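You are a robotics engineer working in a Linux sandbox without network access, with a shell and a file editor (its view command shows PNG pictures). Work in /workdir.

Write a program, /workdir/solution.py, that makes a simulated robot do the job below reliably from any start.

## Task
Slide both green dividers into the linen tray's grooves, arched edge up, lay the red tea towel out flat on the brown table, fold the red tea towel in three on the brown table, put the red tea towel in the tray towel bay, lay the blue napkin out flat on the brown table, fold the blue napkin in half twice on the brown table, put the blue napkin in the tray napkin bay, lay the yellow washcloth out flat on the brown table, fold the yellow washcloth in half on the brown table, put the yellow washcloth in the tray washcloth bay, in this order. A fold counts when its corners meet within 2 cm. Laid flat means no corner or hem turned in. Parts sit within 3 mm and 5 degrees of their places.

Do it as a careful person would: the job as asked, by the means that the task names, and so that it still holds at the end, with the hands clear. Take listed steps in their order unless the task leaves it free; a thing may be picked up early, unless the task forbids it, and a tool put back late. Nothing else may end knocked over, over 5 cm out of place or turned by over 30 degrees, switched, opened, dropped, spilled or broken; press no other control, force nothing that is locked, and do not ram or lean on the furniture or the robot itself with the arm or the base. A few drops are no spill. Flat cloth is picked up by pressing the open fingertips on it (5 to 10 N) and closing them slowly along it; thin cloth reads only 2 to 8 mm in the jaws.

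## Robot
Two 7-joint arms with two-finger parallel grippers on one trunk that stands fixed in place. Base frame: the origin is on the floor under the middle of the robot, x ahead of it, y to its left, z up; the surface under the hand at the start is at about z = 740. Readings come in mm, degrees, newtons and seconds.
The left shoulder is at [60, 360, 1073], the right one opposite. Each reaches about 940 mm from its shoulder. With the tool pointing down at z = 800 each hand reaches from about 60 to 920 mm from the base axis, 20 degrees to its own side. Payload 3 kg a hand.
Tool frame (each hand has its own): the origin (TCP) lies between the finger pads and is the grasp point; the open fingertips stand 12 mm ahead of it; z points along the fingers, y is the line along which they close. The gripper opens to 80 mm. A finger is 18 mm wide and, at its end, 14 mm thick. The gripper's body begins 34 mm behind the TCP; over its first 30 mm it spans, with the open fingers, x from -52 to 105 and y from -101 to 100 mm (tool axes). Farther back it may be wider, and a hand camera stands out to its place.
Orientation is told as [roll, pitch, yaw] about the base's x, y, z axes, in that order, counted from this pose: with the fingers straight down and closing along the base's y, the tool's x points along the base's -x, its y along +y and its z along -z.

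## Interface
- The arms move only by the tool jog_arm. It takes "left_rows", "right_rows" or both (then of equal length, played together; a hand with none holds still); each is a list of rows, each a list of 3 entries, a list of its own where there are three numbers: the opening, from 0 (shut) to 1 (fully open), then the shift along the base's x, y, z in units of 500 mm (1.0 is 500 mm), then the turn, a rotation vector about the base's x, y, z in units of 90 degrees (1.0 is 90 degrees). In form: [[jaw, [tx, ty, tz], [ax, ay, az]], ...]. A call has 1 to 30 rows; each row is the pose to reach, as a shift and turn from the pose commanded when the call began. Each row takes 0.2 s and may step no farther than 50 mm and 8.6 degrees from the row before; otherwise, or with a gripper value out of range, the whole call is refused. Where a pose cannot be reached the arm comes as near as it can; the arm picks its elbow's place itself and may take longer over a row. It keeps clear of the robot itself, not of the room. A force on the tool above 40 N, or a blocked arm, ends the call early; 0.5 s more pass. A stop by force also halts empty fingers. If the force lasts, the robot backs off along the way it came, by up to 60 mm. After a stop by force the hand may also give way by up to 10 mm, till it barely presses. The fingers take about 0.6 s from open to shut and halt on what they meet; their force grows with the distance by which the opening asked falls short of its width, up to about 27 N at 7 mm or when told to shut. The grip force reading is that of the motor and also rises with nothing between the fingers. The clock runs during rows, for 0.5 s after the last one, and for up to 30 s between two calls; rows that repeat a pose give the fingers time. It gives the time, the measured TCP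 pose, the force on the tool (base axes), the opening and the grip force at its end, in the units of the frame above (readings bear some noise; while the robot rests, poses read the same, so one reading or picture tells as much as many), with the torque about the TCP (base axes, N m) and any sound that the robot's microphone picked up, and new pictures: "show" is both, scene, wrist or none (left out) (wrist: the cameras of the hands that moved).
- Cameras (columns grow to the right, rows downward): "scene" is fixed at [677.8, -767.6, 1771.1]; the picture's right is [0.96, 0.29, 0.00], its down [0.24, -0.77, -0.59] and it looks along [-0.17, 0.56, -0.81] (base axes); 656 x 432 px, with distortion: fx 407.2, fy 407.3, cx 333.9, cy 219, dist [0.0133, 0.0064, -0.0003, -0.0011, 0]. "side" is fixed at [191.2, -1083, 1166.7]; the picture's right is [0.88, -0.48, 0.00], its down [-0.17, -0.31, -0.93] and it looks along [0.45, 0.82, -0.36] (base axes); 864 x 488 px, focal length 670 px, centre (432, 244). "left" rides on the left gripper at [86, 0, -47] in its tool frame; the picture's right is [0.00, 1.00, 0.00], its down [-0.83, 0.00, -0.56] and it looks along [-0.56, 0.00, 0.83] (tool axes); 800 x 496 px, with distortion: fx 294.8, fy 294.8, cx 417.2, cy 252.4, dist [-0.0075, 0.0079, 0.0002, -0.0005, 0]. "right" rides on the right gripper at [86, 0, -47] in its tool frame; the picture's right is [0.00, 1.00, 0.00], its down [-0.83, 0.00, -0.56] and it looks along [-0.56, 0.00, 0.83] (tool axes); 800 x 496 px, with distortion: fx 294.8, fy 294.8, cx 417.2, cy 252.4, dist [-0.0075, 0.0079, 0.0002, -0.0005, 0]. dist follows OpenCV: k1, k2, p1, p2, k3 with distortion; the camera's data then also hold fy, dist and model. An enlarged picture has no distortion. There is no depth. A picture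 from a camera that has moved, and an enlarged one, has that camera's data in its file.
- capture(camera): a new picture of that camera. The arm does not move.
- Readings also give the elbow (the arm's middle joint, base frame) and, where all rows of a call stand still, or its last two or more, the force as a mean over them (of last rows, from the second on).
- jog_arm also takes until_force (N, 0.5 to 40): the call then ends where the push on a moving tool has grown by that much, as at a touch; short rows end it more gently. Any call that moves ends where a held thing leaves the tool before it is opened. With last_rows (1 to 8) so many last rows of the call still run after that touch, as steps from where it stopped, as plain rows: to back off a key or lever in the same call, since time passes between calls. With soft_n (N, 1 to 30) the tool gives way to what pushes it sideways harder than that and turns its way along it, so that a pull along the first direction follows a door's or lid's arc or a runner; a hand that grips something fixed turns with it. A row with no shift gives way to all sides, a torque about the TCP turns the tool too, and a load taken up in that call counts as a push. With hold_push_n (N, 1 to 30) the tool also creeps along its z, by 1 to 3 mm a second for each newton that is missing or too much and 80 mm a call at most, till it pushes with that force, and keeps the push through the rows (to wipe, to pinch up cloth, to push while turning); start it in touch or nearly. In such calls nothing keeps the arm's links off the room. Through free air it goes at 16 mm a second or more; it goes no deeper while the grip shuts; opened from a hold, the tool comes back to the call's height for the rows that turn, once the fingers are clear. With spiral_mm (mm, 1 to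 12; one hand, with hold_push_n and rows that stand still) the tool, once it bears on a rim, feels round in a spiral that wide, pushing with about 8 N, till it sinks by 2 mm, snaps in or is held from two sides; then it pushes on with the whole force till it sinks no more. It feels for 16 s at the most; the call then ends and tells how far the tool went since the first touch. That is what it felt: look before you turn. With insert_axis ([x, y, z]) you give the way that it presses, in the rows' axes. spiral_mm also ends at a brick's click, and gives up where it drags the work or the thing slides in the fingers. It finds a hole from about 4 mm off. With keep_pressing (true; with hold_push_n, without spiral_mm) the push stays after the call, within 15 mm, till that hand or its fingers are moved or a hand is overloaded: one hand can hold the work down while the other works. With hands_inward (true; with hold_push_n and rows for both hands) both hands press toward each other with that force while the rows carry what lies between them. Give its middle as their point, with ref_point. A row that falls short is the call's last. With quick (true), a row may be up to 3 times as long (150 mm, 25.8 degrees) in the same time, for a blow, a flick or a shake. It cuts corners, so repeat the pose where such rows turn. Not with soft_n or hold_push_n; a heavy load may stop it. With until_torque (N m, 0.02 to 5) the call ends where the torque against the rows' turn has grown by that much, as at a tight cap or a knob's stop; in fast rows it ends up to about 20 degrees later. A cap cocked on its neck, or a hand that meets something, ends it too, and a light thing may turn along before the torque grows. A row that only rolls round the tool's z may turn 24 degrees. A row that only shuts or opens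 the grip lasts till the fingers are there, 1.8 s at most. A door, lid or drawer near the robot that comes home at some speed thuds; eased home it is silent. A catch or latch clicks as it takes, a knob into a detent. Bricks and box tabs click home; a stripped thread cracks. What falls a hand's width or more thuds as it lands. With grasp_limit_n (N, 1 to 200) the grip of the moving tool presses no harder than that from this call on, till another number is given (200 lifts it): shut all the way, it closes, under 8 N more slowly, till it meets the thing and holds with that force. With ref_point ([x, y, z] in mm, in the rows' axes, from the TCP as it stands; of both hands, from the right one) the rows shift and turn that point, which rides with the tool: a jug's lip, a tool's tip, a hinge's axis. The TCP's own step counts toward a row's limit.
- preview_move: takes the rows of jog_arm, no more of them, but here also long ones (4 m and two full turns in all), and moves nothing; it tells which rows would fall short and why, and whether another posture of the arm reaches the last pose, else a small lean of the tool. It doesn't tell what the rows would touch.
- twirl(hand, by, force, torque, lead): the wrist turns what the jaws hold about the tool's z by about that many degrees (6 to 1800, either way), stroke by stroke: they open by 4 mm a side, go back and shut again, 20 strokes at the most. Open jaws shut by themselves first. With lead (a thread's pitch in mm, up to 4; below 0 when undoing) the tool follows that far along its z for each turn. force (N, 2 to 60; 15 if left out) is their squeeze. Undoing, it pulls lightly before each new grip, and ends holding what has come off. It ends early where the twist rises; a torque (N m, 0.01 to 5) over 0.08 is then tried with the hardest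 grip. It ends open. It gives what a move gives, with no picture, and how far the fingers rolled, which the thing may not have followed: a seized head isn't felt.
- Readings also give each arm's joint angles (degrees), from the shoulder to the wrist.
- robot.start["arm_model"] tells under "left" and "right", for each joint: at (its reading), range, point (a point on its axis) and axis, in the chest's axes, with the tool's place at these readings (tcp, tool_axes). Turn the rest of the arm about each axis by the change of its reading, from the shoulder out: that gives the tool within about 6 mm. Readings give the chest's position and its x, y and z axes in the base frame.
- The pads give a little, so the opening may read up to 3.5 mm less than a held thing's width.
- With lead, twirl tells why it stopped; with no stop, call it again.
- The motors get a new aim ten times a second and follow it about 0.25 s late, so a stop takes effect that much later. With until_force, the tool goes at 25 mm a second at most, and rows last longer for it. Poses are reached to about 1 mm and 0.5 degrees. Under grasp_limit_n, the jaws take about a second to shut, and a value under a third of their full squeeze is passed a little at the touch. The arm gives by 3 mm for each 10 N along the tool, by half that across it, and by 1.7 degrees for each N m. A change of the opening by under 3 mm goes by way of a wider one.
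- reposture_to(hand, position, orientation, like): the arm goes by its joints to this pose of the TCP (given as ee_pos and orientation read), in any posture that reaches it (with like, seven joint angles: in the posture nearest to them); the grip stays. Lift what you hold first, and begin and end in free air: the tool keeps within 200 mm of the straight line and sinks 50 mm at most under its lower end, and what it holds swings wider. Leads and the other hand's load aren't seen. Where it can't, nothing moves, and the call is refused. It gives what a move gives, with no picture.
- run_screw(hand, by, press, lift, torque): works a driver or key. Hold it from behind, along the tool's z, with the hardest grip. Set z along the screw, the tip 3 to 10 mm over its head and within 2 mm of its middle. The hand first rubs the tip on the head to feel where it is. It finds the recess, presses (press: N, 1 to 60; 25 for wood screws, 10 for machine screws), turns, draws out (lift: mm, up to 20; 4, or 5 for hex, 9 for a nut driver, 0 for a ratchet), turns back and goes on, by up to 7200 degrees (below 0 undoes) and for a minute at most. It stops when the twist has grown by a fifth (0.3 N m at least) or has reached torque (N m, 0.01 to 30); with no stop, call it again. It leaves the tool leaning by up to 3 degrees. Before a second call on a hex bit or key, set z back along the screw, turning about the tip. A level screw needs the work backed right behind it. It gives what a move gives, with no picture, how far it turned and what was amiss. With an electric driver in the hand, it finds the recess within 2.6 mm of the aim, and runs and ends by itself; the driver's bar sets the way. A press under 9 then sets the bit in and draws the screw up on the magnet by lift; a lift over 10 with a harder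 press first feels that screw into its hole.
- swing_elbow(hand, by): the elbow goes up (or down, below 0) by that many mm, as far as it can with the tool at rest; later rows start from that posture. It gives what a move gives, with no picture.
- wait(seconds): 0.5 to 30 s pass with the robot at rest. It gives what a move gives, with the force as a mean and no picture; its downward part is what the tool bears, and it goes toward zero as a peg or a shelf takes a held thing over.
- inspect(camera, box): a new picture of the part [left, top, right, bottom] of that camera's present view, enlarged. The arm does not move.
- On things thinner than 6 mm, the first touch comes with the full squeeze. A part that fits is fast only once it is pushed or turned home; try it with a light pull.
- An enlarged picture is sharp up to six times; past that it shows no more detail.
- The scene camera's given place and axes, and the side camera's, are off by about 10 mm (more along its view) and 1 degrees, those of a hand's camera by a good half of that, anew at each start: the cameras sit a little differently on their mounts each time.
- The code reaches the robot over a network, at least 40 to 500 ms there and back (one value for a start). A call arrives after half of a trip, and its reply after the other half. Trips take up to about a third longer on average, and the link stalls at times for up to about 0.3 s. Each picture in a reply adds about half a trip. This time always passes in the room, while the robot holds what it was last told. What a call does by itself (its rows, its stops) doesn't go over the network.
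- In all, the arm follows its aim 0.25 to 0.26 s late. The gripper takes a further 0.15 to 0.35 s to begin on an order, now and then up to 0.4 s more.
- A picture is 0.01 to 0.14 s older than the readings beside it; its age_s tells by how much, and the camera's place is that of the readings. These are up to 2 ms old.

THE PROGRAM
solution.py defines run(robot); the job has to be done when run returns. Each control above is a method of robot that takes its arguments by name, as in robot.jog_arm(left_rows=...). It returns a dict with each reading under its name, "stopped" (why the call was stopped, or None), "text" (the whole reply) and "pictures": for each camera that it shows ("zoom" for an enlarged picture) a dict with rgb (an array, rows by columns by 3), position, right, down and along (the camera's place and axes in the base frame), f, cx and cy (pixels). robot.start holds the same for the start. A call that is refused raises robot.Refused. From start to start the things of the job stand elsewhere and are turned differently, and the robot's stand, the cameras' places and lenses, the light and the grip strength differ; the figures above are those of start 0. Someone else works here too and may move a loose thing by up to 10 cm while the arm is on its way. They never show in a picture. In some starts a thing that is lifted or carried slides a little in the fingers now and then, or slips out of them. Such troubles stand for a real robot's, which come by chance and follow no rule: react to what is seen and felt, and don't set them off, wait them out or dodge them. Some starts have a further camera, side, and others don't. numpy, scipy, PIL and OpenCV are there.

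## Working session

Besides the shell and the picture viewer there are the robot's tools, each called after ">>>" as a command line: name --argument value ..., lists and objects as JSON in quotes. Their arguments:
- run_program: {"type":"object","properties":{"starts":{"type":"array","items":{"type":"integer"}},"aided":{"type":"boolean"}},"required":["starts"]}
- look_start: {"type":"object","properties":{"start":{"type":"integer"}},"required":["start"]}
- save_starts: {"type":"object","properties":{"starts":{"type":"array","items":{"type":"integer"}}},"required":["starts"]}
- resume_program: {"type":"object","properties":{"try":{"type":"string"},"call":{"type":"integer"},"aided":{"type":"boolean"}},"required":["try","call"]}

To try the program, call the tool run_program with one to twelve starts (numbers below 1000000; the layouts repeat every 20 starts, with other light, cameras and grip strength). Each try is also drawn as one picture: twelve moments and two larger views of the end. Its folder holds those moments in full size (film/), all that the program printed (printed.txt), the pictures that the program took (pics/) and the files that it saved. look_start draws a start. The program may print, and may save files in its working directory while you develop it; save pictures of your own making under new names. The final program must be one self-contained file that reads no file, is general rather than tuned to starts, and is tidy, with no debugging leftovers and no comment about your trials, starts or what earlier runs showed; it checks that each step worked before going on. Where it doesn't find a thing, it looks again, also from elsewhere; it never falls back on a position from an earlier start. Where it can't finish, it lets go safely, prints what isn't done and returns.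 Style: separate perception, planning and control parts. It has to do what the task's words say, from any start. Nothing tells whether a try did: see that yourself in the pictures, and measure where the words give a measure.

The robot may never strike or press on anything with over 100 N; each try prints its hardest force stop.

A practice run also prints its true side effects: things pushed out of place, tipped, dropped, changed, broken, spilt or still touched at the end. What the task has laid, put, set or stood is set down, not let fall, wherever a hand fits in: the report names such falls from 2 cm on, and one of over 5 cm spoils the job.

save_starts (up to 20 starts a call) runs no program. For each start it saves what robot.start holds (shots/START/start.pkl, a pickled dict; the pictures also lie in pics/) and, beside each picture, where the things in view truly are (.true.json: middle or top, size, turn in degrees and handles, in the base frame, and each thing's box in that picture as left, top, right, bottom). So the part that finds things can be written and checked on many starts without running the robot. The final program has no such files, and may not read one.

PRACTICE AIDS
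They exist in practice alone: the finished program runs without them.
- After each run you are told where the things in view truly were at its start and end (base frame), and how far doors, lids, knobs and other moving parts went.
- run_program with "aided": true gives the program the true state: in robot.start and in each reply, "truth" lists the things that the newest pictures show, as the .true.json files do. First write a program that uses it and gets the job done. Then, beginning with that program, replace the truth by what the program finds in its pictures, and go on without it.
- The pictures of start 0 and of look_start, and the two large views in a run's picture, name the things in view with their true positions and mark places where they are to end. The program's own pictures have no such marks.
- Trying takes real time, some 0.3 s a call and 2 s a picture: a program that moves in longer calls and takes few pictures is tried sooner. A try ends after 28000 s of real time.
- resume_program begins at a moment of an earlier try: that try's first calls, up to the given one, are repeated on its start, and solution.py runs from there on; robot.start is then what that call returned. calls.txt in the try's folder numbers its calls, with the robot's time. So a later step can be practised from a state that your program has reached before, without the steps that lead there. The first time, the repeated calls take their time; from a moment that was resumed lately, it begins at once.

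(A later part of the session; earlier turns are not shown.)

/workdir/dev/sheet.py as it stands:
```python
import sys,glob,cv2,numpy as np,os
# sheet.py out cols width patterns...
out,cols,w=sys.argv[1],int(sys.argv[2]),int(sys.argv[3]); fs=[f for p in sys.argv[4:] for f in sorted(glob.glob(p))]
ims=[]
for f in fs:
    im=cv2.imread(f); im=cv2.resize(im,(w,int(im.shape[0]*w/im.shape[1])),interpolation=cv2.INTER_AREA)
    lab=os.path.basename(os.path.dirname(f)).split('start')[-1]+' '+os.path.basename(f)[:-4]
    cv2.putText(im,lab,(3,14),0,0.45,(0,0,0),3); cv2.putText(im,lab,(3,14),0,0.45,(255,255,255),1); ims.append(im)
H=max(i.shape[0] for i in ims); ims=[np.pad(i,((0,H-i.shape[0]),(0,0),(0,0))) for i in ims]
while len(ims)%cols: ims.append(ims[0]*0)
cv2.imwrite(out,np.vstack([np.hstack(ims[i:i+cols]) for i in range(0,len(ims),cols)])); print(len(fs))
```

```bash
cd /workdir; cat dev/x5.py; echo ------; cat dev/x6.py; echo -----; cat dev/x7.py; grep -n -i "tilt" dev/e*.py dev/x[1-3].py | head -30
```

```text
VARS=[(14,45,30),(25,45,30),(14,38,22),(14,0,30),(25,0,22),(0,45,30)]
def wide(arms,hands,tag):
    for h in hands:
        p=SPY[0].r.inspect(camera=h,box=[217,168,617,416])['pictures']['zoom']
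        cv2.imwrite(f'f{SPY[0].n:03d}_{tag}_{h[0]}.jpg',cv2.resize(p['rgb'][:,:,::-1],(480,298),interpolation=cv2.INTER_AREA))
def EXP(robot,key):
    arms,scene=quick_scene(robot); L=Linen(arms,scene); H=L.hands
    order=[[TOWEL,NAPKIN,WASHCLOTH],[NAPKIN,TOWEL,WASHCLOTH]][key%2]
    if key>=10: order=order[2:]+order[:2]
    L.waiting=order[:]; n={}; k=[key//2]
    def variant(v):
        global BITE
        ClothHands.TILT,ClothHands.STROKE,BITE=map(float,v); LAST['v']=v
    def mark(what,hands):
        who=sys._getframe(1).f_code.co_name
        if who=='lay_in': far_snap(arms.pose('right').at-(0,0,120 if what!='down' else 0),what)
        elif what=='laid' and (who=='turn_over' or LAST.get('cov',0)>0.8): wide(arms,list(hands)[-1:],who[:4])
        if what=='laid': LAST['tag']='%d,%d,%d'%LAST['v']; log('NOTE',who[0],LAST['tag'],[arms.width(h) for h in hands],[arms.force(h) for h in hands])
    H.mark=mark
    lb=ClothHands.left_behind
    def left_behind(s,cloth,hand,pinch):
        r=lb(s,cloth,hand,pinch); log('NOTE behind',r,arms.width(hand))
        v=arms.view(hand); pickle.dump((v.__dict__,tuple(pinch),cloth.colour),open(f'lb{SPY[0].n:03d}.pkl','wb')); cv2.imwrite(f'l{SPY[0].n:03d}{cloth.colour[0]}.jpg',v.rgb[:,:,::-1])
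        return r and s.misses<2
    ClothHands.left_behind=left_behind
    lk=ClothHands.look
    def look(s,c):
        n[c]=n.get(c,0)+1
        if n[c]>13: raise Unfinished('enough')
        if arms.reading['t']>900: raise Unfinished('time')
        o=lk(s,c); LAST['cov']=coverage(o,c); k[0]+=1; variant(VARS[k[0]%6]); return o
    ClothHands.look=look
    global is_flat
    fl=is_flat
    def is_flat(o,c):
        if fl(o,c): return True
        cs=side_toward(o,(1,0)); sides=[size(cs[k].at-cs[k-1].at) for k in range(4)]
        LAST['near']=LAST.get('near',0)+(coverage(o,c)>0.88)
        return LAST['near']>3 and abs(np.array(sides)-(c.width,c.length)*2).max()<32 and min(t.trueness for t in cs)>0.1
    for cloth in order:
        try:
            LAST['near']=0
            o=L.flatten(cloth); truth(cloth,'flat'); n[cloth]=0; log('NOTE FLAT')
            for fold in cloth.folds:
                for _ in range(3):
                    ok=L.fold(cloth,o,fold); H.places[cloth]=o.centre; o=H.look(cloth); truth(cloth,'fold')
                    log('NOTE',LAST['text'])
                    if ok: break
            variant(VARS[0])
            for _ in range(3):
                if L.stow(cloth,o): break
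                o=H.look(cloth); variant(VARS[0])
            bay=scene.tray.bay(CLOTHS.index(cloth))
            v=arms.view_from('right',overhead('right',lifted(bay,750),330,180),0.72); truth(cloth,'bay')
            pickle.dump((v.__dict__,scene.tray.middle,scene.tray.angle),open(f'bay_{cloth.colour}.pkl','wb'))
            cv2.imwrite(f'b{SPY[0].n:03d}{cloth.colour[0]}.jpg',Plan(v,bay,190,755).rgb[:,:,::-1])
        except Unfinished as e:
            log('Unfinished:',e)
            if cloth is order[-1] or arms.reading['t']>780: break
            n[cloth]=0; o=H.look(cloth)
            g=plan_single(heap_pinch(o,vec(1,0)),740)
            if g: H.shift(cloth,g,vec(400,-170))
        L.waiting.remove(cloth)
        if arms.reading['t']>800: break
------
def NIPS(c,layers):
    return dict(A=Nip(28,40,.5,0,5),B=Nip(28,40,.5,0,12),C=Nip(28,40,.5,0,24),G=Nip(55,70,.5,0,9),S=Nip(17,35,0,0,8),D=Nip(0,35,0,0,7),E=Nip(0,35,0,0,20),
                F=Nip(0,35,0,layers*c.thick-0.3,7),H=Nip(16,50,.5,0,9))
def wide(arms,hands,tag):
    for h in hands:
        p=SPY[0].r.inspect(camera=h,box=[167,168,667,478])['pictures']['zoom']
        cv2.imwrite(f'f{SPY[0].n:03d}_{tag}_{h[0]}.jpg',cv2.resize(p['rgb'][:,:,::-1],(500,310),interpolation=cv2.INTER_AREA))
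WAY=dict(n=(-1,0),f=(1,0),l=(0,1),r=(0,-1))
# per start: cloth, steps.  Tw? = trial at a side with a nip, F? = next fold, S? = stow
PLAN={0:[(TOWEL,'F F SD'),(WASHCLOTH,'F SF')],1:[(TOWEL,'F F SF'),(WASHCLOTH,'F SD')],2:[(TOWEL,'F F SB'),(WASHCLOTH,'F SB')],
      3:[(TOWEL,'F F TlA TrC TfD TlG TrS TfB SE')],4:[(TOWEL,'F F TlB TrG TfF TlC TrH TfH SH')],
      5:[(NAPKIN,'F FD SF'),(WASHCLOTH,'F TlB TrG SD')],6:[(NAPKIN,'F FF SD'),(WASHCLOTH,'F SF')],7:[(NAPKIN,'F FS SB'),(WASHCLOTH,'F SH')],8:[(NAPKIN,'F FE SE'),(WASHCLOTH,'F SD')],
      9:[(NAPKIN,'F TfA TlC TfG TrD FD TnD TnB SH')],10:[(NAPKIN,'F TfB TlS TfE TrF FH TnF TnG SD')],11:[(WASHCLOTH,'F TlA TrC TlD SD'),(NAPKIN,'F TfC TlG TfH FF TnH SF')]}
def EXP(robot,key):
    arms,scene=quick_scene(robot); L=Linen(arms,scene); H=L.hands
    plan=PLAN[key]; L.waiting=[c for c,_ in plan]+[c for c in CLOTHS if c not in dict(plan)]; n={}
    ClothHands.DROP=16.*(key%2)
    def mark(what,hands):
        who=sys._getframe(1).f_code.co_name
        if who=='lay_in':
            if what!='down': far_snap(np.mean([arms.pose(h).at for h in hands],0)-(0,0,70),what,170)
            if what!='in': wide(arms,list(hands),what)
            log('NOTE',what,[arms.width(h) for h in hands])
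        elif what=='laid' and who=='turn_over': wide(arms,list(hands),'turn'); log('NOTE t ',[arms.width(h) for h in hands],[arms.force(h) for h in hands])
    H.mark=mark
    lk=ClothHands.look
    def look(s,c):
        if arms.reading['t']>720: raise Unfinished('time')
        o=lk(s,c); LAST['cov']=coverage(o,c); return o
    ClothHands.look=look
    global is_flat
    fl=is_flat
    def is_flat(o,c):
        if fl(o,c): return True
        f=Frame(o); LAST['near']+=coverage(o,c)>0.88
        return LAST['near']>2 and abs(f.sides-(c.width,c.length)*2).max()<32 and f.cut.max()<22 and f.bulge<18
    def trial(cloth,o,side,name,layers):
        f=Frame(o,WAY[side]); p=middle_pinch(o,*f.tips[1:3]); g=plan_single(p,L.z); nip=NIPS(cloth,layers)[name]
        if not (g and H.hover(g)): return log('NOTE noreach')
        if not H.pinch(cloth,g,nip,layers): return log('NOTE trial',cloth.colour,layers,side,name,'missed')
        (h,),at=g,p.at+p.inward*(nip.deeper-nip.drift*nip.opening); w=arms.width(h)
        way=lambda *pts:in_step(*(carried(g,at+r*p.inward,L.z+z) for r,z in pts))
        arms.move(way((3,22),(18,45),(35,60)),step=22,hold=1); wide(arms,[h],f'T{layers}{side}{name}'); log('NOTE trial',cloth.colour,layers,side,name,w,arms.width(h))
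        arms.move(way((18,25),(0,layers*cloth.thick+5)),step=18); H.let_go(g,-30*p.inward,24)
    for cloth,steps in plan:
        try:
            LAST['near']=0
            o=L.flatten(cloth); log('NOTE FLAT'); folds=list(cloth.folds); layers=1
            for step in steps.split():
                for _ in range(3):
                    LAST['tag']=step
                    if step[0]=='T': trial(cloth,o,step[1],step[2],layers); ok=True
                    elif step[0]=='F': ok=L.fold(cloth,o,folds[0],NIPS(cloth,layers)[step[1]] if step[1:] else HEM_NIP)
                    else:
                        ok=L.stow(cloth,o,NIPS(cloth,layers)[step[1]])
                        if ok: break
                    H.places[cloth]=o.centre; o=H.look(cloth); log('NOTE',LAST['text'])
                    if ok: break
                if step[0]=='F': layers=folds.pop(0).layers
            bay=scene.tray.bay(CLOTHS.index(cloth))
            v=arms.view_from('right',overhead('right',lifted(bay,750),330,180),0.72); truth(cloth,'bay')
            pickle.dump((v.__dict__,scene.tray.middle,scene.tray.angle),open(f'bay_{cloth.colour}.pkl','wb'))
            cv2.imwrite(f'b{SPY[0].n:03d}{cloth.colour[0]}{step}.jpg',Plan(v,bay,190,755).rgb[:,:,::-1])
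        except Unfinished as e:
            log('Unfinished:',e); break
        L.waiting.remove(cloth)
        if arms.reading['t']>600: break
-----
def wide(arms,hands,tag):
    for h in hands:
        p=SPY[0].r.inspect(camera=h,box=[167,168,667,478])['pictures']['zoom']
        cv2.imwrite(f'f{SPY[0].n:03d}_{tag}_{h[0]}.jpg',cv2.resize(p['rgb'][:,:,::-1],(600,372),interpolation=cv2.INTER_AREA))
def close_look(arms,o,tag):
    lo,hi=o.points[:,1].min(),o.points[:,1].max()
    P={'left':viewpoint(vec(o.centre[0],hi-15,742),150,-90,-12),'right':viewpoint(vec(o.centre[0],lo+15,742),150,90,-12)}
    if P['left'].at[1]>480: P['left']=viewpoint(vec(o.centre[0],hi-15,742),170,-90,5)
    for h in HANDS:
        if arms.fly(h,P[h]):
            arms.go(h,P[h],80,hold=1); p=arms.picture(h,[237,140,597,340])
            cv2.imwrite(f'c{SPY[0].n:03d}_{tag}_{h[0]}.jpg',cv2.resize(p['rgb'][:,:,::-1],(720,400),interpolation=cv2.INTER_AREA))
H46,H60=Nip(16,50,.5,0,9),Nip(30,64,.5,0,9)
T,N,W=CLOTHS
PLAN={0:[(T,'A46'),(N,'M3 46'),(W,'E46')],1:[(T,'A60'),(N,'M8 60'),(W,'E60')],2:[(T,'E46'),(N,'MS 46'),(W,'E46')],3:[(T,'E60'),(N,'R 60'),(W,'E60')],4:[(T,'A46'),(N,'R 46'),(W,'E46')],
      5:[(N,'MS 60'),(W,'E46'),(T,'E46')],6:[(N,'M3 60'),(W,'E60'),(T,'A60')],7:[(N,'M8 46'),(W,'E60'),(T,'E60')],8:[(N,'R 46'),(T,'E46'),(W,'E46')],
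      9:[(W,'E46'),(N,'MS 46'),(T,'A46')],10:[(W,'E46'),(N,'M3 46'),(T,'E46')],11:[(W,'E60'),(T,'A60'),(N,'R 60')]}
def EXP(robot,key):
    arms,scene=quick_scene(robot); L=Linen(arms,scene); H=L.hands
    plan=PLAN[key]; L.waiting=[c for c,_ in plan]
    ClothHands.LAST_STROKE=(14,28)[key//2%2]
    def mark(what,hands):
        who=sys._getframe(1).f_code.co_name
        if who in('lay_in','drape'):
            if what=='hang': far_snap(np.mean([arms.pose(h).at for h in hands],0)-(0,0,70),who,170)
            wide(arms,list(hands),who[:3]+what)
            log('NOTE',what,[arms.width(h) for h in hands])
    H.mark=mark
    lk=ClothHands.look
    def look(s,c):
        if arms.reading['t']>760 and LAST['flatting']: raise Unfinished('time')
        o=lk(s,c); LAST['cov']=coverage(o,c); return o
    ClothHands.look=look
    global is_flat
    fl=is_flat
    def is_flat(o,c):
        if fl(o,c): return True
        f=Frame(o); LAST['near']+=coverage(o,c)>0.88
        return LAST['near']>2 and abs(f.sides-(c.width,c.length)*2).max()<25 and f.cut.max()<20 and f.bulge<16
    def fold_m(o,fold,kind):
        frame=Frame(o,fold.way); e=frame.sides[1::2].mean(); w=60; path=drape_path(e/2-w/2,e/2-w/2,w/2)
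        grips=L.fold_grips(N,line_pinches(frame,.5),fold,path)
        if not grips: return log('NOTE noreach')
        if kind=='MS':
            g=grips['right'].pose
            arms.move({'right':[Step(*raised(g,50),74),Step(*raised(g,10))]},step=36,hold=1); arms.push_down('right',2.5,8); arms.rise(['right'],2.5,hold=1)
            ok=H.pinch(N,{'left':grips['left']},Nip(w/2,w,.5,0,8),2); wide(arms,['right'],'Mhalf')
            arms.move({'right':[Step(opening=v) for v in (60,48,36,24,14,6,0,0)]})
        else: ok=H.pinch(N,grips,Nip(w/2,w,.5,0,int(kind[1:])),2)
        ws=[arms.width(h) for h in HANDS]; log('NOTE',kind,ws); wide(arms,HANDS,kind)
        if ok and min(ws)>2.6: return H.drape(N,grips,fold,path)
        H.let_go(grips,(0,0),50); return False
    def after(cloth,tag,close=True):
        LAST['tag']=tag; o=H.look(cloth); log('NOTE',LAST['text'])
        if close: close_look(arms,o,tag)
        return o
    for cloth,steps in plan:
        try:
            LAST.update(near=0,flatting=True)
            o=L.flatten(cloth); log('NOTE FLAT'); LAST['flatting']=False; handle=cloth.handle
            for _ in range(3):
                ok=L.fold(cloth,o,cloth.folds[0]); o=after(cloth,'F1',ok)
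                if ok: break
            if cloth is N:
                kind=steps.split()[0]; ok=False
                if kind!='R':
                    ok=fold_m(o,N.folds[1],kind); o=after(cloth,kind,ok)
                for _ in range(2):
                    if ok: break
                    ok=L.fold_by_end(N,o,N.folds[1]); o=after(cloth,'R',ok); handle=(1,0)
            elif steps[0]=='E': handle=(0,1)
            for _ in range(2):
                if L.stow(cloth,o,handle,H46 if '46' in steps else H60): break
                o=after(cloth,'again',False)
            bay=scene.tray.bay(CLOTHS.index(cloth))
            v=arms.view_from('right',overhead('right',lifted(bay,750),330,180),0.72); truth(cloth,'bay')
            pickle.dump((v.__dict__,scene.tray.middle,scene.tray.angle),open(f'bay_{cloth.colour}.pkl','wb'))
            cv2.imwrite(f'b{SPY[0].n:03d}{cloth.colour[0]}{steps[-3:].strip()}.jpg',Plan(v,bay,190,755,.7).rgb[:,:,::-1])
        except Unfinished as e:
            log('Unfinished:',e); break
        L.waiting.remove(cloth)
        if arms.reading['t']>660: break
dev/e6.py:38:        for off,tilt,lean in [(0,0,0),(20,5,0),(30,10,0),(40,14,0),(40,14,2),(45,15,3)]:
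dev/e6.py:39:            p=V(*c,786)-u*off; R=Rot.from_rotvec(n*math.radians(tilt)-u*math.radians(lean)).as_matrix()@tool(90+yaw)
dev/e6.py:41:        log('GRASP',off,tilt,lean,wrist_gap(h,p,R))
dev/e6.py:49:        def pose(dy,z,tilt):
dev/e6.py:50:            G=Rot.from_euler('x',tilt,degrees=True).as_matrix(); return V(g[0],g[1]+dy,z)+G@relp,G@relR
```

```bash
cd /workdir; python3 dev/ev.py 019 0 1 2 3 4 5 6 7 8 9 10 11; ls runs/019_start0 | grep -v pkl | head -80
```

```text
0: b39 sh r21 T y42 sh r47 S ![109]force r26 T r53 S r49 S r86 S r100 {FLAT 256 409 255 409 c5 b5 t=456} F[2.6,2.6] r35 {FOLD 1 Y 262 137 263 142 c6 b8 t=502} GX[0.0,2.7] r35 GX[0.1,2.9] r35 G[1.5,2.5] {BAY 252 144 268 152 c11 b9 } {STOW Y L22 t=638} b19 T b54 S b56 S b102 {FLAT 294 289 292 292 c7 b7 t=763} ![296]force ![297]force F[1.6,1.9] ![305]force b53 {FOLD 1 Y 148 299 148 302 c11 b9 t=806} F[4.1,10.5] b35 {FOLD 2 N 223 135 152 210 c50 b40 t=850} b34 T b30 ref S {Unfinished the napkin would not lie flat} t=941.1
1: r21 sh b39 T y41 sh b38 SX[0.0,1.6] b37 SX[0.0,2.8] b36 ![172]force T b48 S b46 S b91 S b99 {FLAT 300 289 282 280 c6 b7 t=530} F[2.2,2.2] ![236]force b52 {FOLD 1 Y 148 293 145 296 c7 b6 t=571} F[4.8,10.9] b34 {FOLD 2 N 235 134 147 223 c72 b43 t=619} b34 T b32 ref S b44 T b38 ![310] S b52 S b98 S b102 {FLAT 292 290 295 291 c6 b7 t=866} ![354]force F[2.0,2.1] ![362]force b52 {FOLD 1 Y 147 292 147 296 c4 b5 t=905} F[4.8,4.5] ![376]block b24 {FOLD 2 N 144 123 154 149 c17 b14 t=953} {Unfinished the napkin would not lie flat} t=962.4
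2: b38 sh r20 T y40 sh r41 S r55 SX[0.0,2.9] r56 T r47 T r54 T r54 S r60 S r98 S r99 {FLAT 253 410 254 406 c4 b4 t=547} F[2.4,2.5] r34 {FOLD 1 Y 259 129 268 137 c6 b6 t=598} GX[2.6,0.0] r33 G[2.7,2.8] {BAY 247 159 262 154 c18 b19 } sh {STOW N L28 t=723} r17 ![279] T r40 S r58 S r81 S r99 S {Unfinished the tea towel would not lie flat} t=942.9
3: r20 shX[0.0] r21 shX[0.1] r22 shX[0.2] b39 T r23 sh y41 sh b46 S b79 S b98 S b101 {FLAT 294 287 293 283 c4 b7 t=440} ![180]force ![181]force ![182]force ![183]force FX[0.0,1.9] b100 ![195]force ![196]force ![197]force ![198]force F[2.0,2.0] ![206]force b52 {FOLD 1 Y 142 293 151 297 c2 b5 t=512} F[2.4,2.2] ![220]block ![221]block b23 {FOLD 2 N 135 107 180 148 c27 b24 t=556} b23 T b32 S b82 S b85 S b85 S b67 T b43 S b78 S b83 S {Unfinished the napkin would not lie flat} t=941.4
4: b39 ![72] sh r20 T y41 sh r49 S r66 S r99 S r100 {FLAT 258 410 257 405 c4 b6 t=407} F[2.8,2.6] r35 {FOLD 1 Y 258 140 261 142 c6 b7 t=464} GX[1.7,0.1] r35 GX[0.1,0.8] r35 GX[0.1,0.0] r36 {STOW N L22 t=609} r36 T r28 T r58 S r61 S r62 SX[0.0,2.6] r60 T r42 S {Unfinished the tea towel would not lie flat} t=907.0
5: r20 sh b39 T y41 sh b33 S b66 S b100 {FLAT 285 290 295 286 c5 b6 t=331} ![150]force ![151]force ![152]force ![153]force F[2.2,2.0] ![161]force {Unfinished the napkin was not found} t=414.4
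6: r21 sh b40 sh y41 TX[0.0] y43 TX[0.0] y43 T y55 S y102 ![149] S y102 {FLAT 261 267 252 264 c4 b6 t=374} F[4.2,5.3] y54 {FOLD 1 Y 264 137 262 135 c4 b6 t=422} G[3.6] {BAY 250 220 297 83 c34 b35 } sh {STOW N L32 t=508} y29 T y24 TX[0.0] y25 TX[0.0] y26 T y58 S y103 {FLAT 270 258 264 257 c4 b6 t=681} F[4.3,4.1] y54 {FOLD 1 Y 273 133 272 131 c6 b6 t=723} G[8.3] {BAY 267 132 269 128 c10 b9 } {STOW Y H46 t=785} b20 T b50 S ![330]block ![331]block ![333]block ![334]block ![335]block ![336]block b43 T {Unfinished the napkin would not lie flat} t=907.2
7: r21 sh b39 ![83] sh y40 TX[0.0] y42 T y47 S y44 T y37 T y59 S y62 S y101 {FLAT 271 253 262 253 c7 b8 t=423} F[3.8,2.7] y53 {FOLD 1 Y 273 129 270 130 c6 b6 t=464} {BAY 48 67 40 76 c8 b8 } G[3.9] {BAY 240 249 344 94 c63 b31 } sh {STOW N L32 t=550} y29 ![235] ![236] T y36 TX[0.1] y36 T y47 S y102 S y66 ref ref SX[0.0,5.5] y98 S y77 ref ref S ref y77 ref S {Unfinished the washcloth would not lie flat} t=913.8
8: b38 sh r20 T y41 sh r45 S r62 S r96 SXNone r96 S ![150]force r34 ref S r71 S r96 S r76 ref ref S r93 S r94 S r101 {FLAT 256 414 257 411 c4 b4 t=646} F[2.5,2.1] r34 {FOLD 1 Y 260 136 252 136 c2 b7 t=690} GX[2.8,0.0] r34 G[2.4,2.5] {BAY 252 141 255 147 c23 b23 } sh {STOW N L18 t=811} r14 ![325] T r16 T r37 ref S {Unfinished the tea towel would not lie flat} t=916.7
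9: r20 sh b39 T y41 sh b46 S b98 S b101 {FLAT 288 284 297 287 c5 b7 t=328} ![135]force ![136]force ![137]force F[2.3,1.8] ![139]force b33 {FOLD 1 N 95 296 88 300 c10 b10 t=367} b33 T b30 T b53 S b98 S b99 {FLAT 293 281 289 287 c6 b9 t=525} ![204]force ![205]force ![206]force F[1.9,2.1] ![214]force b52 {FOLD 1 Y 146 294 145 292 c5 b5 t=568} F[3.5,9.3] b29 {FOLD 2 N 157 171 153 147 c17 b16 t=624} b29 T b39 S b90 S b101 S b102 {FLAT 293 291 294 287 c6 b6 t=815} F[2.1,2.0] b53 {FOLD 1 Y 147 294 149 295 c5 b6 t=863} F[2.3,9.7] b32 {FOLD 2 N 188 151 144 181 c32 b32 t=912} {Unfinished the napkin would not lie flat} t=921.9
10: b39 sh r20 T y40 sh r47 S r65 SX[0.2,2.1] r65 ![130]force ![131]force TX[0.0] r66 T ![142] r65 T r48 S r62 S ![181] ![182]block r19 T r41 S r61 S r98 S r100 S r99 {FLAT 257 404 254 408 c6 b9 t=688} F[2.7,2.6] r35 {FOLD 1 Y 259 136 262 145 c8 b10 t=740} ![291] GX[0.5,3.1] r35 GX[0.2,2.0] r34 {STOW N L28 t=839} r34 T r34 TX[0.2] r33 T {Unfinished the tea towel would not lie flat} t=928.5
11: r20 sh b39 T y41 ![89] sh b50 S b58 S b100 {FLAT 288 284 292 289 c4 b9 t=289} ![131]force ![132]force ![133]force ![134]force F[2.4,2.1] ![142]force b51 {FOLD 1 Y 145 290 142 295 c3 b6 t=332} F[3.3,11.0] ![156]block b22 {FOLD 2 N 139 129 165 121 c12 b12 t=384} b22 T b24 T b44 S b49 T b41 T b45 S b54 S b100 ![268]force S b100 S b100 S b103 S b100 S b101 {FLAT 290 289 291 287 c4 b4 t=862} F[1.9,2.0] b53 {FOLD 1 Y 149 298 148 298 c7 b7 t=903} F[10.2,10.9] b35 {FOLD 2 N 257 130 141 236 c82 b42 t=942} {Unfinished the napkin would not lie flat} t=951.3
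b247r.jpg
c194_rY_l.jpg
c197_rY_r.jpg
c329_bN_l.jpg
c332_bN_r.jpg
calls.txt
f182_drahang_l.jpg
f182_drahang_r.jpg
f184_dralaid_l.jpg
f184_dralaid_r.jpg
f238_layhang_l.jpg
f238_layhang_r.jpg
f240_laydown_l.jpg
f240_laydown_r.jpg
f302_drahang_l.jpg
f302_drahang_r.jpg
f303_dralaid_l.jpg
f303_dralaid_r.jpg
f318_drahang_l.jpg
f318_drahang_r.jpg
f319_dralaid_l.jpg
f319_dralaid_r.jpg
film
film.png
log.txt
o070b.jpg
o080r.jpg
o091y.jpg
o101r.jpg
o117r.jpg
o130r.jpg
o145r.jpg
o160r.jpg
o174r.jpg
o191r.jpg
o216r.jpg
o231r.jpg
o251b.jpg
o262b.jpg
o277b.jpg
o292b.jpg
o310b.jpg
o326b.jpg
o336b.jpg
o347b.jpg
pics
printed.txt
s181_drape_scene.jpg
s182_drape_side.jpg
s237_lay_in_scene.jpg
s238_lay_in_side.jpg
s301_drape_scene.jpg
s302_drape_side.jpg
s317_drape_scene.jpg
s318_drape_side.jpg
solution.py
```

```bash
cd /workdir; ls runs/017_start*/b[0-9]*.jpg runs/015_start*/b[0-9]*.jpg; python3 dev/sheet.py v/a.png 5 300 runs/017_start*/b[0-9]*.jpg; python3 dev/sheet.py v/b.png 4 400 runs/019_start{0,2,8}/f*layhang*.jpg runs/019_start{0,2,8}/s*lay_in*side.jpg
```

```text
runs/015_start0/b175rSD.jpg
runs/015_start0/b252ySF.jpg
runs/015_start1/b198rSF.jpg
runs/015_start10/b255bSD.jpg
runs/015_start11/b179ySD.jpg
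runs/015_start2/b214rSB.jpg
runs/015_start3/b241rSE.jpg
runs/015_start4/b241rSH.jpg
runs/015_start5/b182bSF.jpg
runs/015_start5/b288ySD.jpg
runs/015_start6/b225bSD.jpg
runs/015_start7/b171bSB.jpg
runs/015_start7/b241ySH.jpg
runs/015_start8/b225bSE.jpg
runs/015_start9/b281bSH.jpg
runs/017_start0/b170rA46.jpg
runs/017_start0/b286b46.jpg
runs/017_start10/b187yE46.jpg
runs/017_start10/b322b46.jpg
runs/017_start11/b163yE60.jpg
runs/017_start11/b262rA60.jpg
runs/017_start2/b194rE46.jpg
runs/017_start2/b337b46.jpg
runs/017_start3/b168rE60.jpg
runs/017_start4/b250rA46.jpg
runs/017_start5/b251b60.jpg
runs/017_start6/b241b60.jpg
runs/017_start7/b202b46.jpg
runs/017_start7/b283yE60.jpg
runs/017_start8/b204b46.jpg
runs/017_start9/b192yE46.jpg
16
9
```

View /workdir/v/a.png

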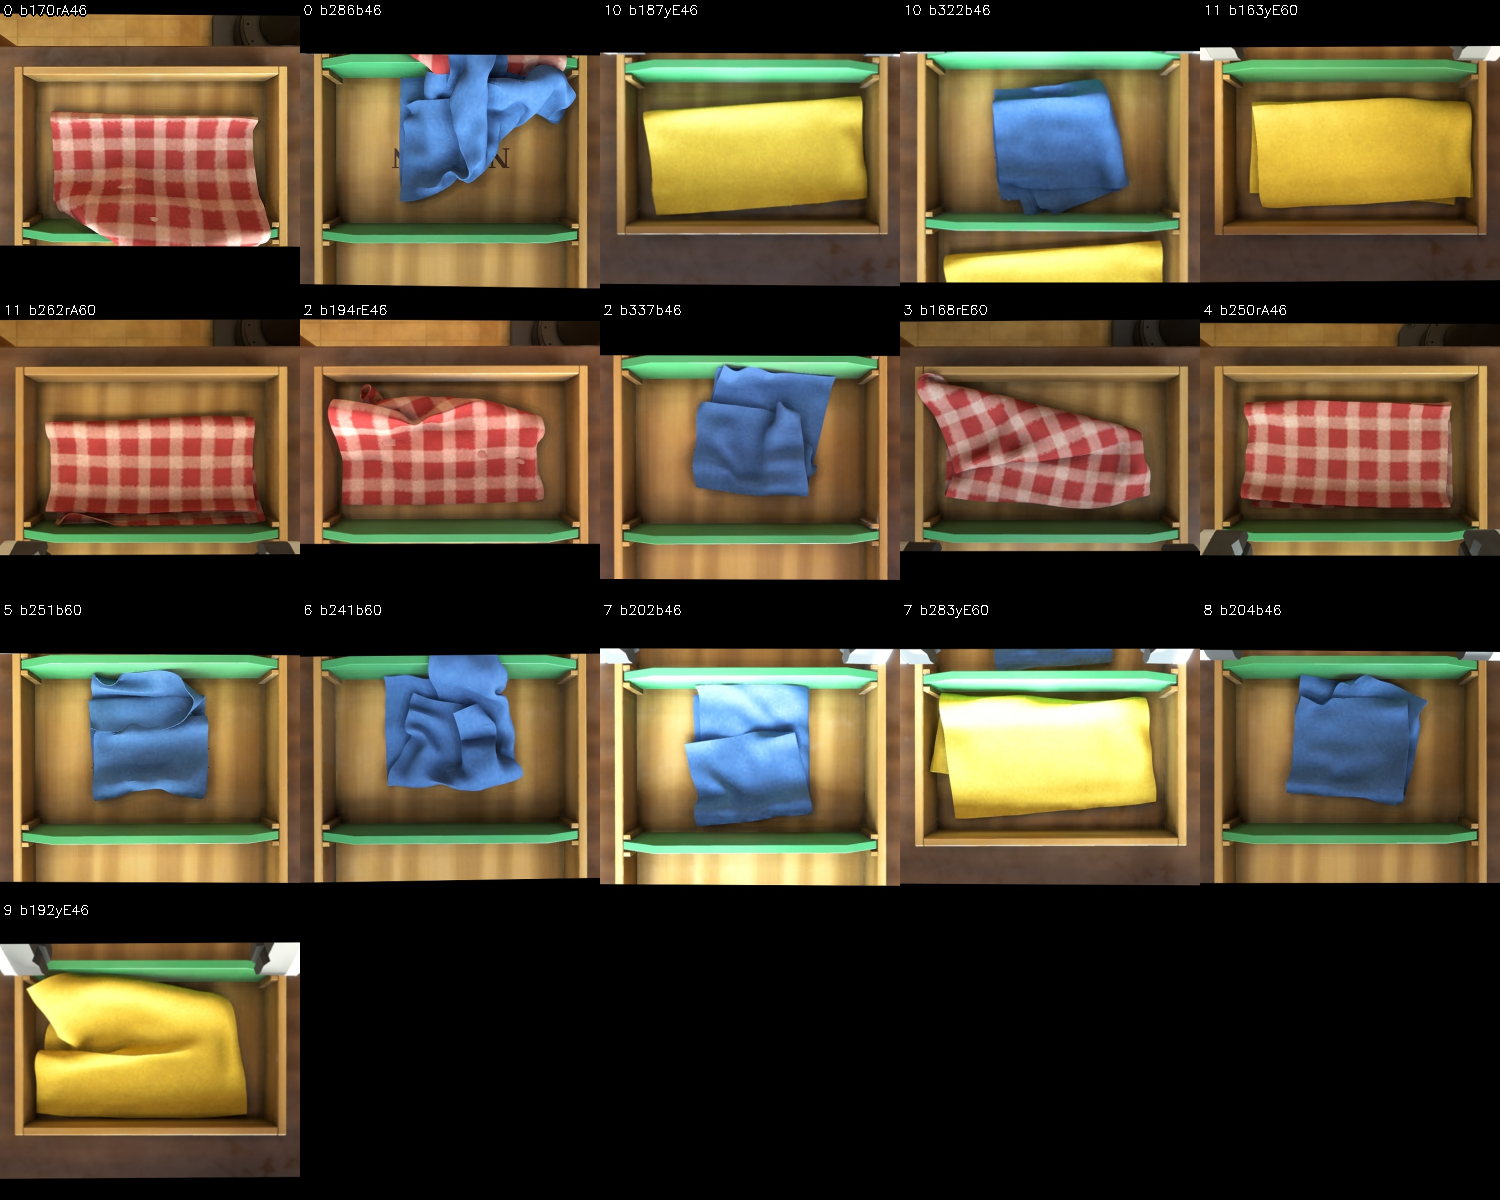

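View /workdir/v/b.png

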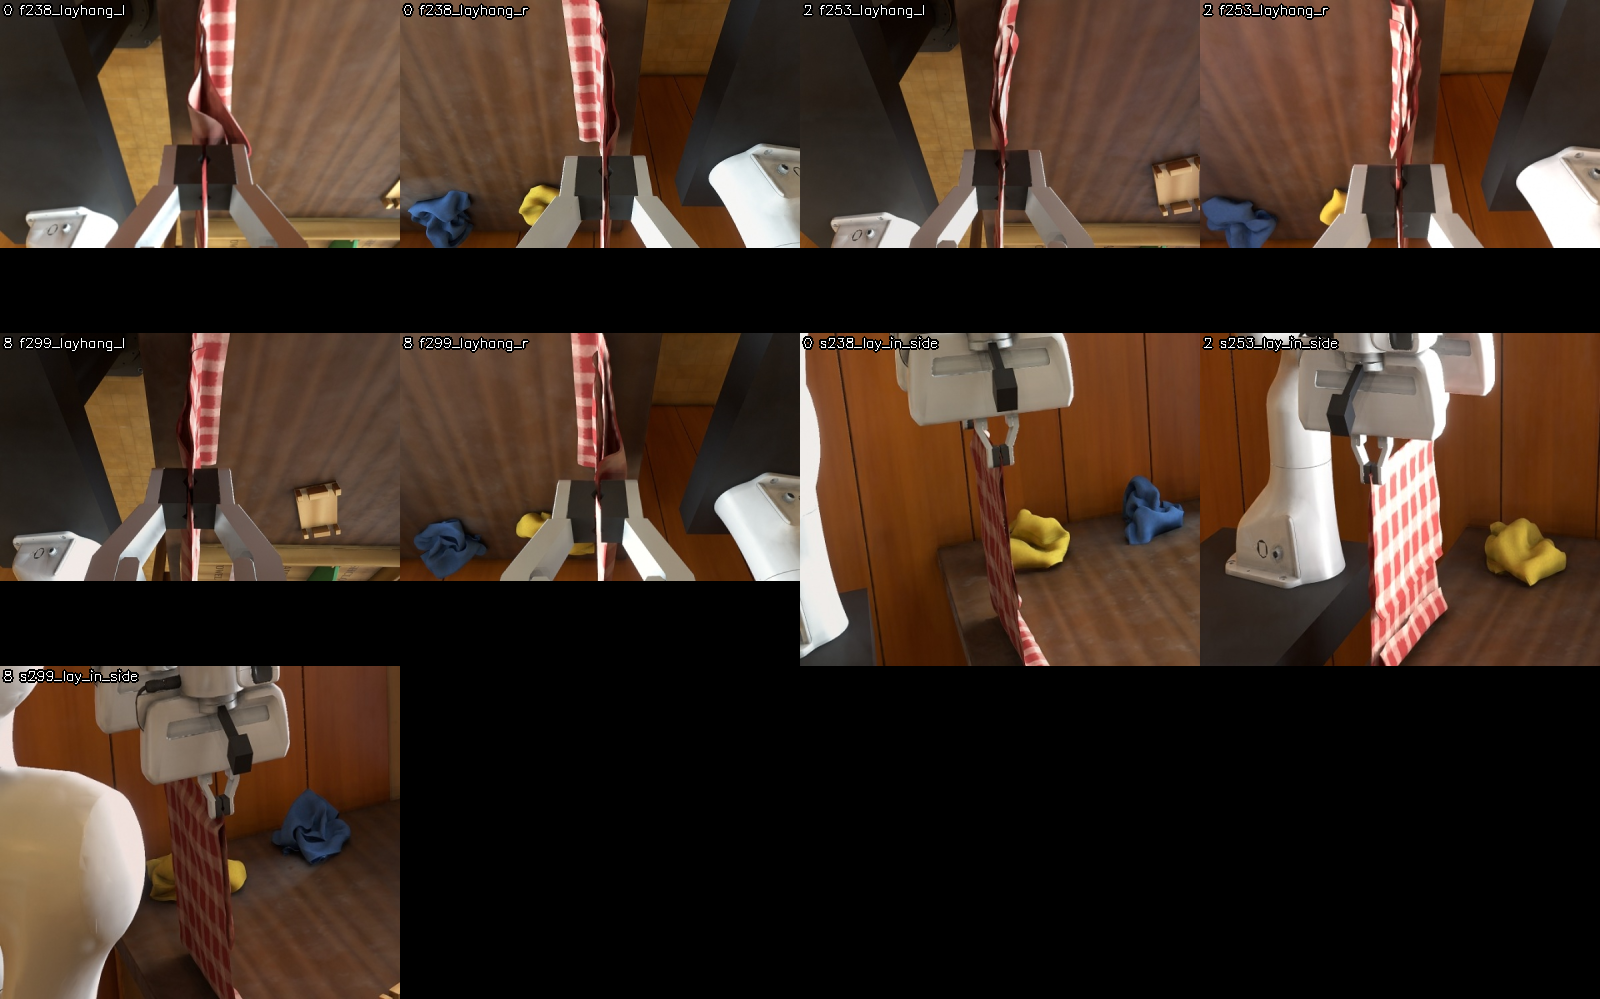

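```bash
cd /workdir; python3 dev/sheet.py v/a.png 5 300 runs/015_start*/b[0-9]*.jpg; ls runs/015_start*/f*_T*.jpg | wc -l; python3 dev/sheet.py v/b.png 5 380 runs/015_start*/f*_T*.jpg; grep -h "NOTE trial" runs/015_start*/log.txt; python3 -c "import mujoco" ; pip list 2>/dev/null | head -40
```

```text
15
30
30
NOTE trial blue 2 f B 4.0 1.7
NOTE trial blue 2 l S 2.1 1.8
NOTE trial blue 2 f E 2.4 2.3
NOTE trial blue 2 r F 3.0 2.8
NOTE trial blue 4 n F 2.0 2.0
NOTE trial blue 4 n G 4.7 4.7
NOTE trial yellow 2 l A 5.0 4.9
NOTE trial yellow 2 r C 5.0 4.7
NOTE trial yellow 2 l D missed
NOTE trial blue 2 f C 7.1 2.1
NOTE trial blue 2 l G 6.8 2.9
NOTE trial blue 2 f H 3.3 3.2
NOTE trial blue 4 n H 4.3 4.0
NOTE trial red 3 l A missed
NOTE trial red 3 r C 2.3 2.3
NOTE trial red 3 f D 3.8 3.5
NOTE trial red 3 l G 7.7 4.6
NOTE trial red 3 r S 8.4 2.7
NOTE trial red 3 f B 8.7 1.7
NOTE trial red 3 l B missed
NOTE trial red 3 r G 5.0 4.9
NOTE trial red 3 f F 2.7 2.6
NOTE trial red 3 l C 1.8 1.7
NOTE trial red 3 r H 6.2 6.0
NOTE trial red 3 f H 8.8 8.8
NOTE trial yellow 2 l B 4.3 4.7
NOTE trial yellow 2 r G 9.1 8.3
NOTE trial blue 2 f A 1.6 1.6
NOTE trial blue 2 l C 1.7 1.0
NOTE trial blue 2 f G 2.6 2.6
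NOTE trial blue 2 r D 2.4 1.9
NOTE trial blue 4 n D 3.1 3.1
NOTE trial blue 4 n B 3.7 3.3
```

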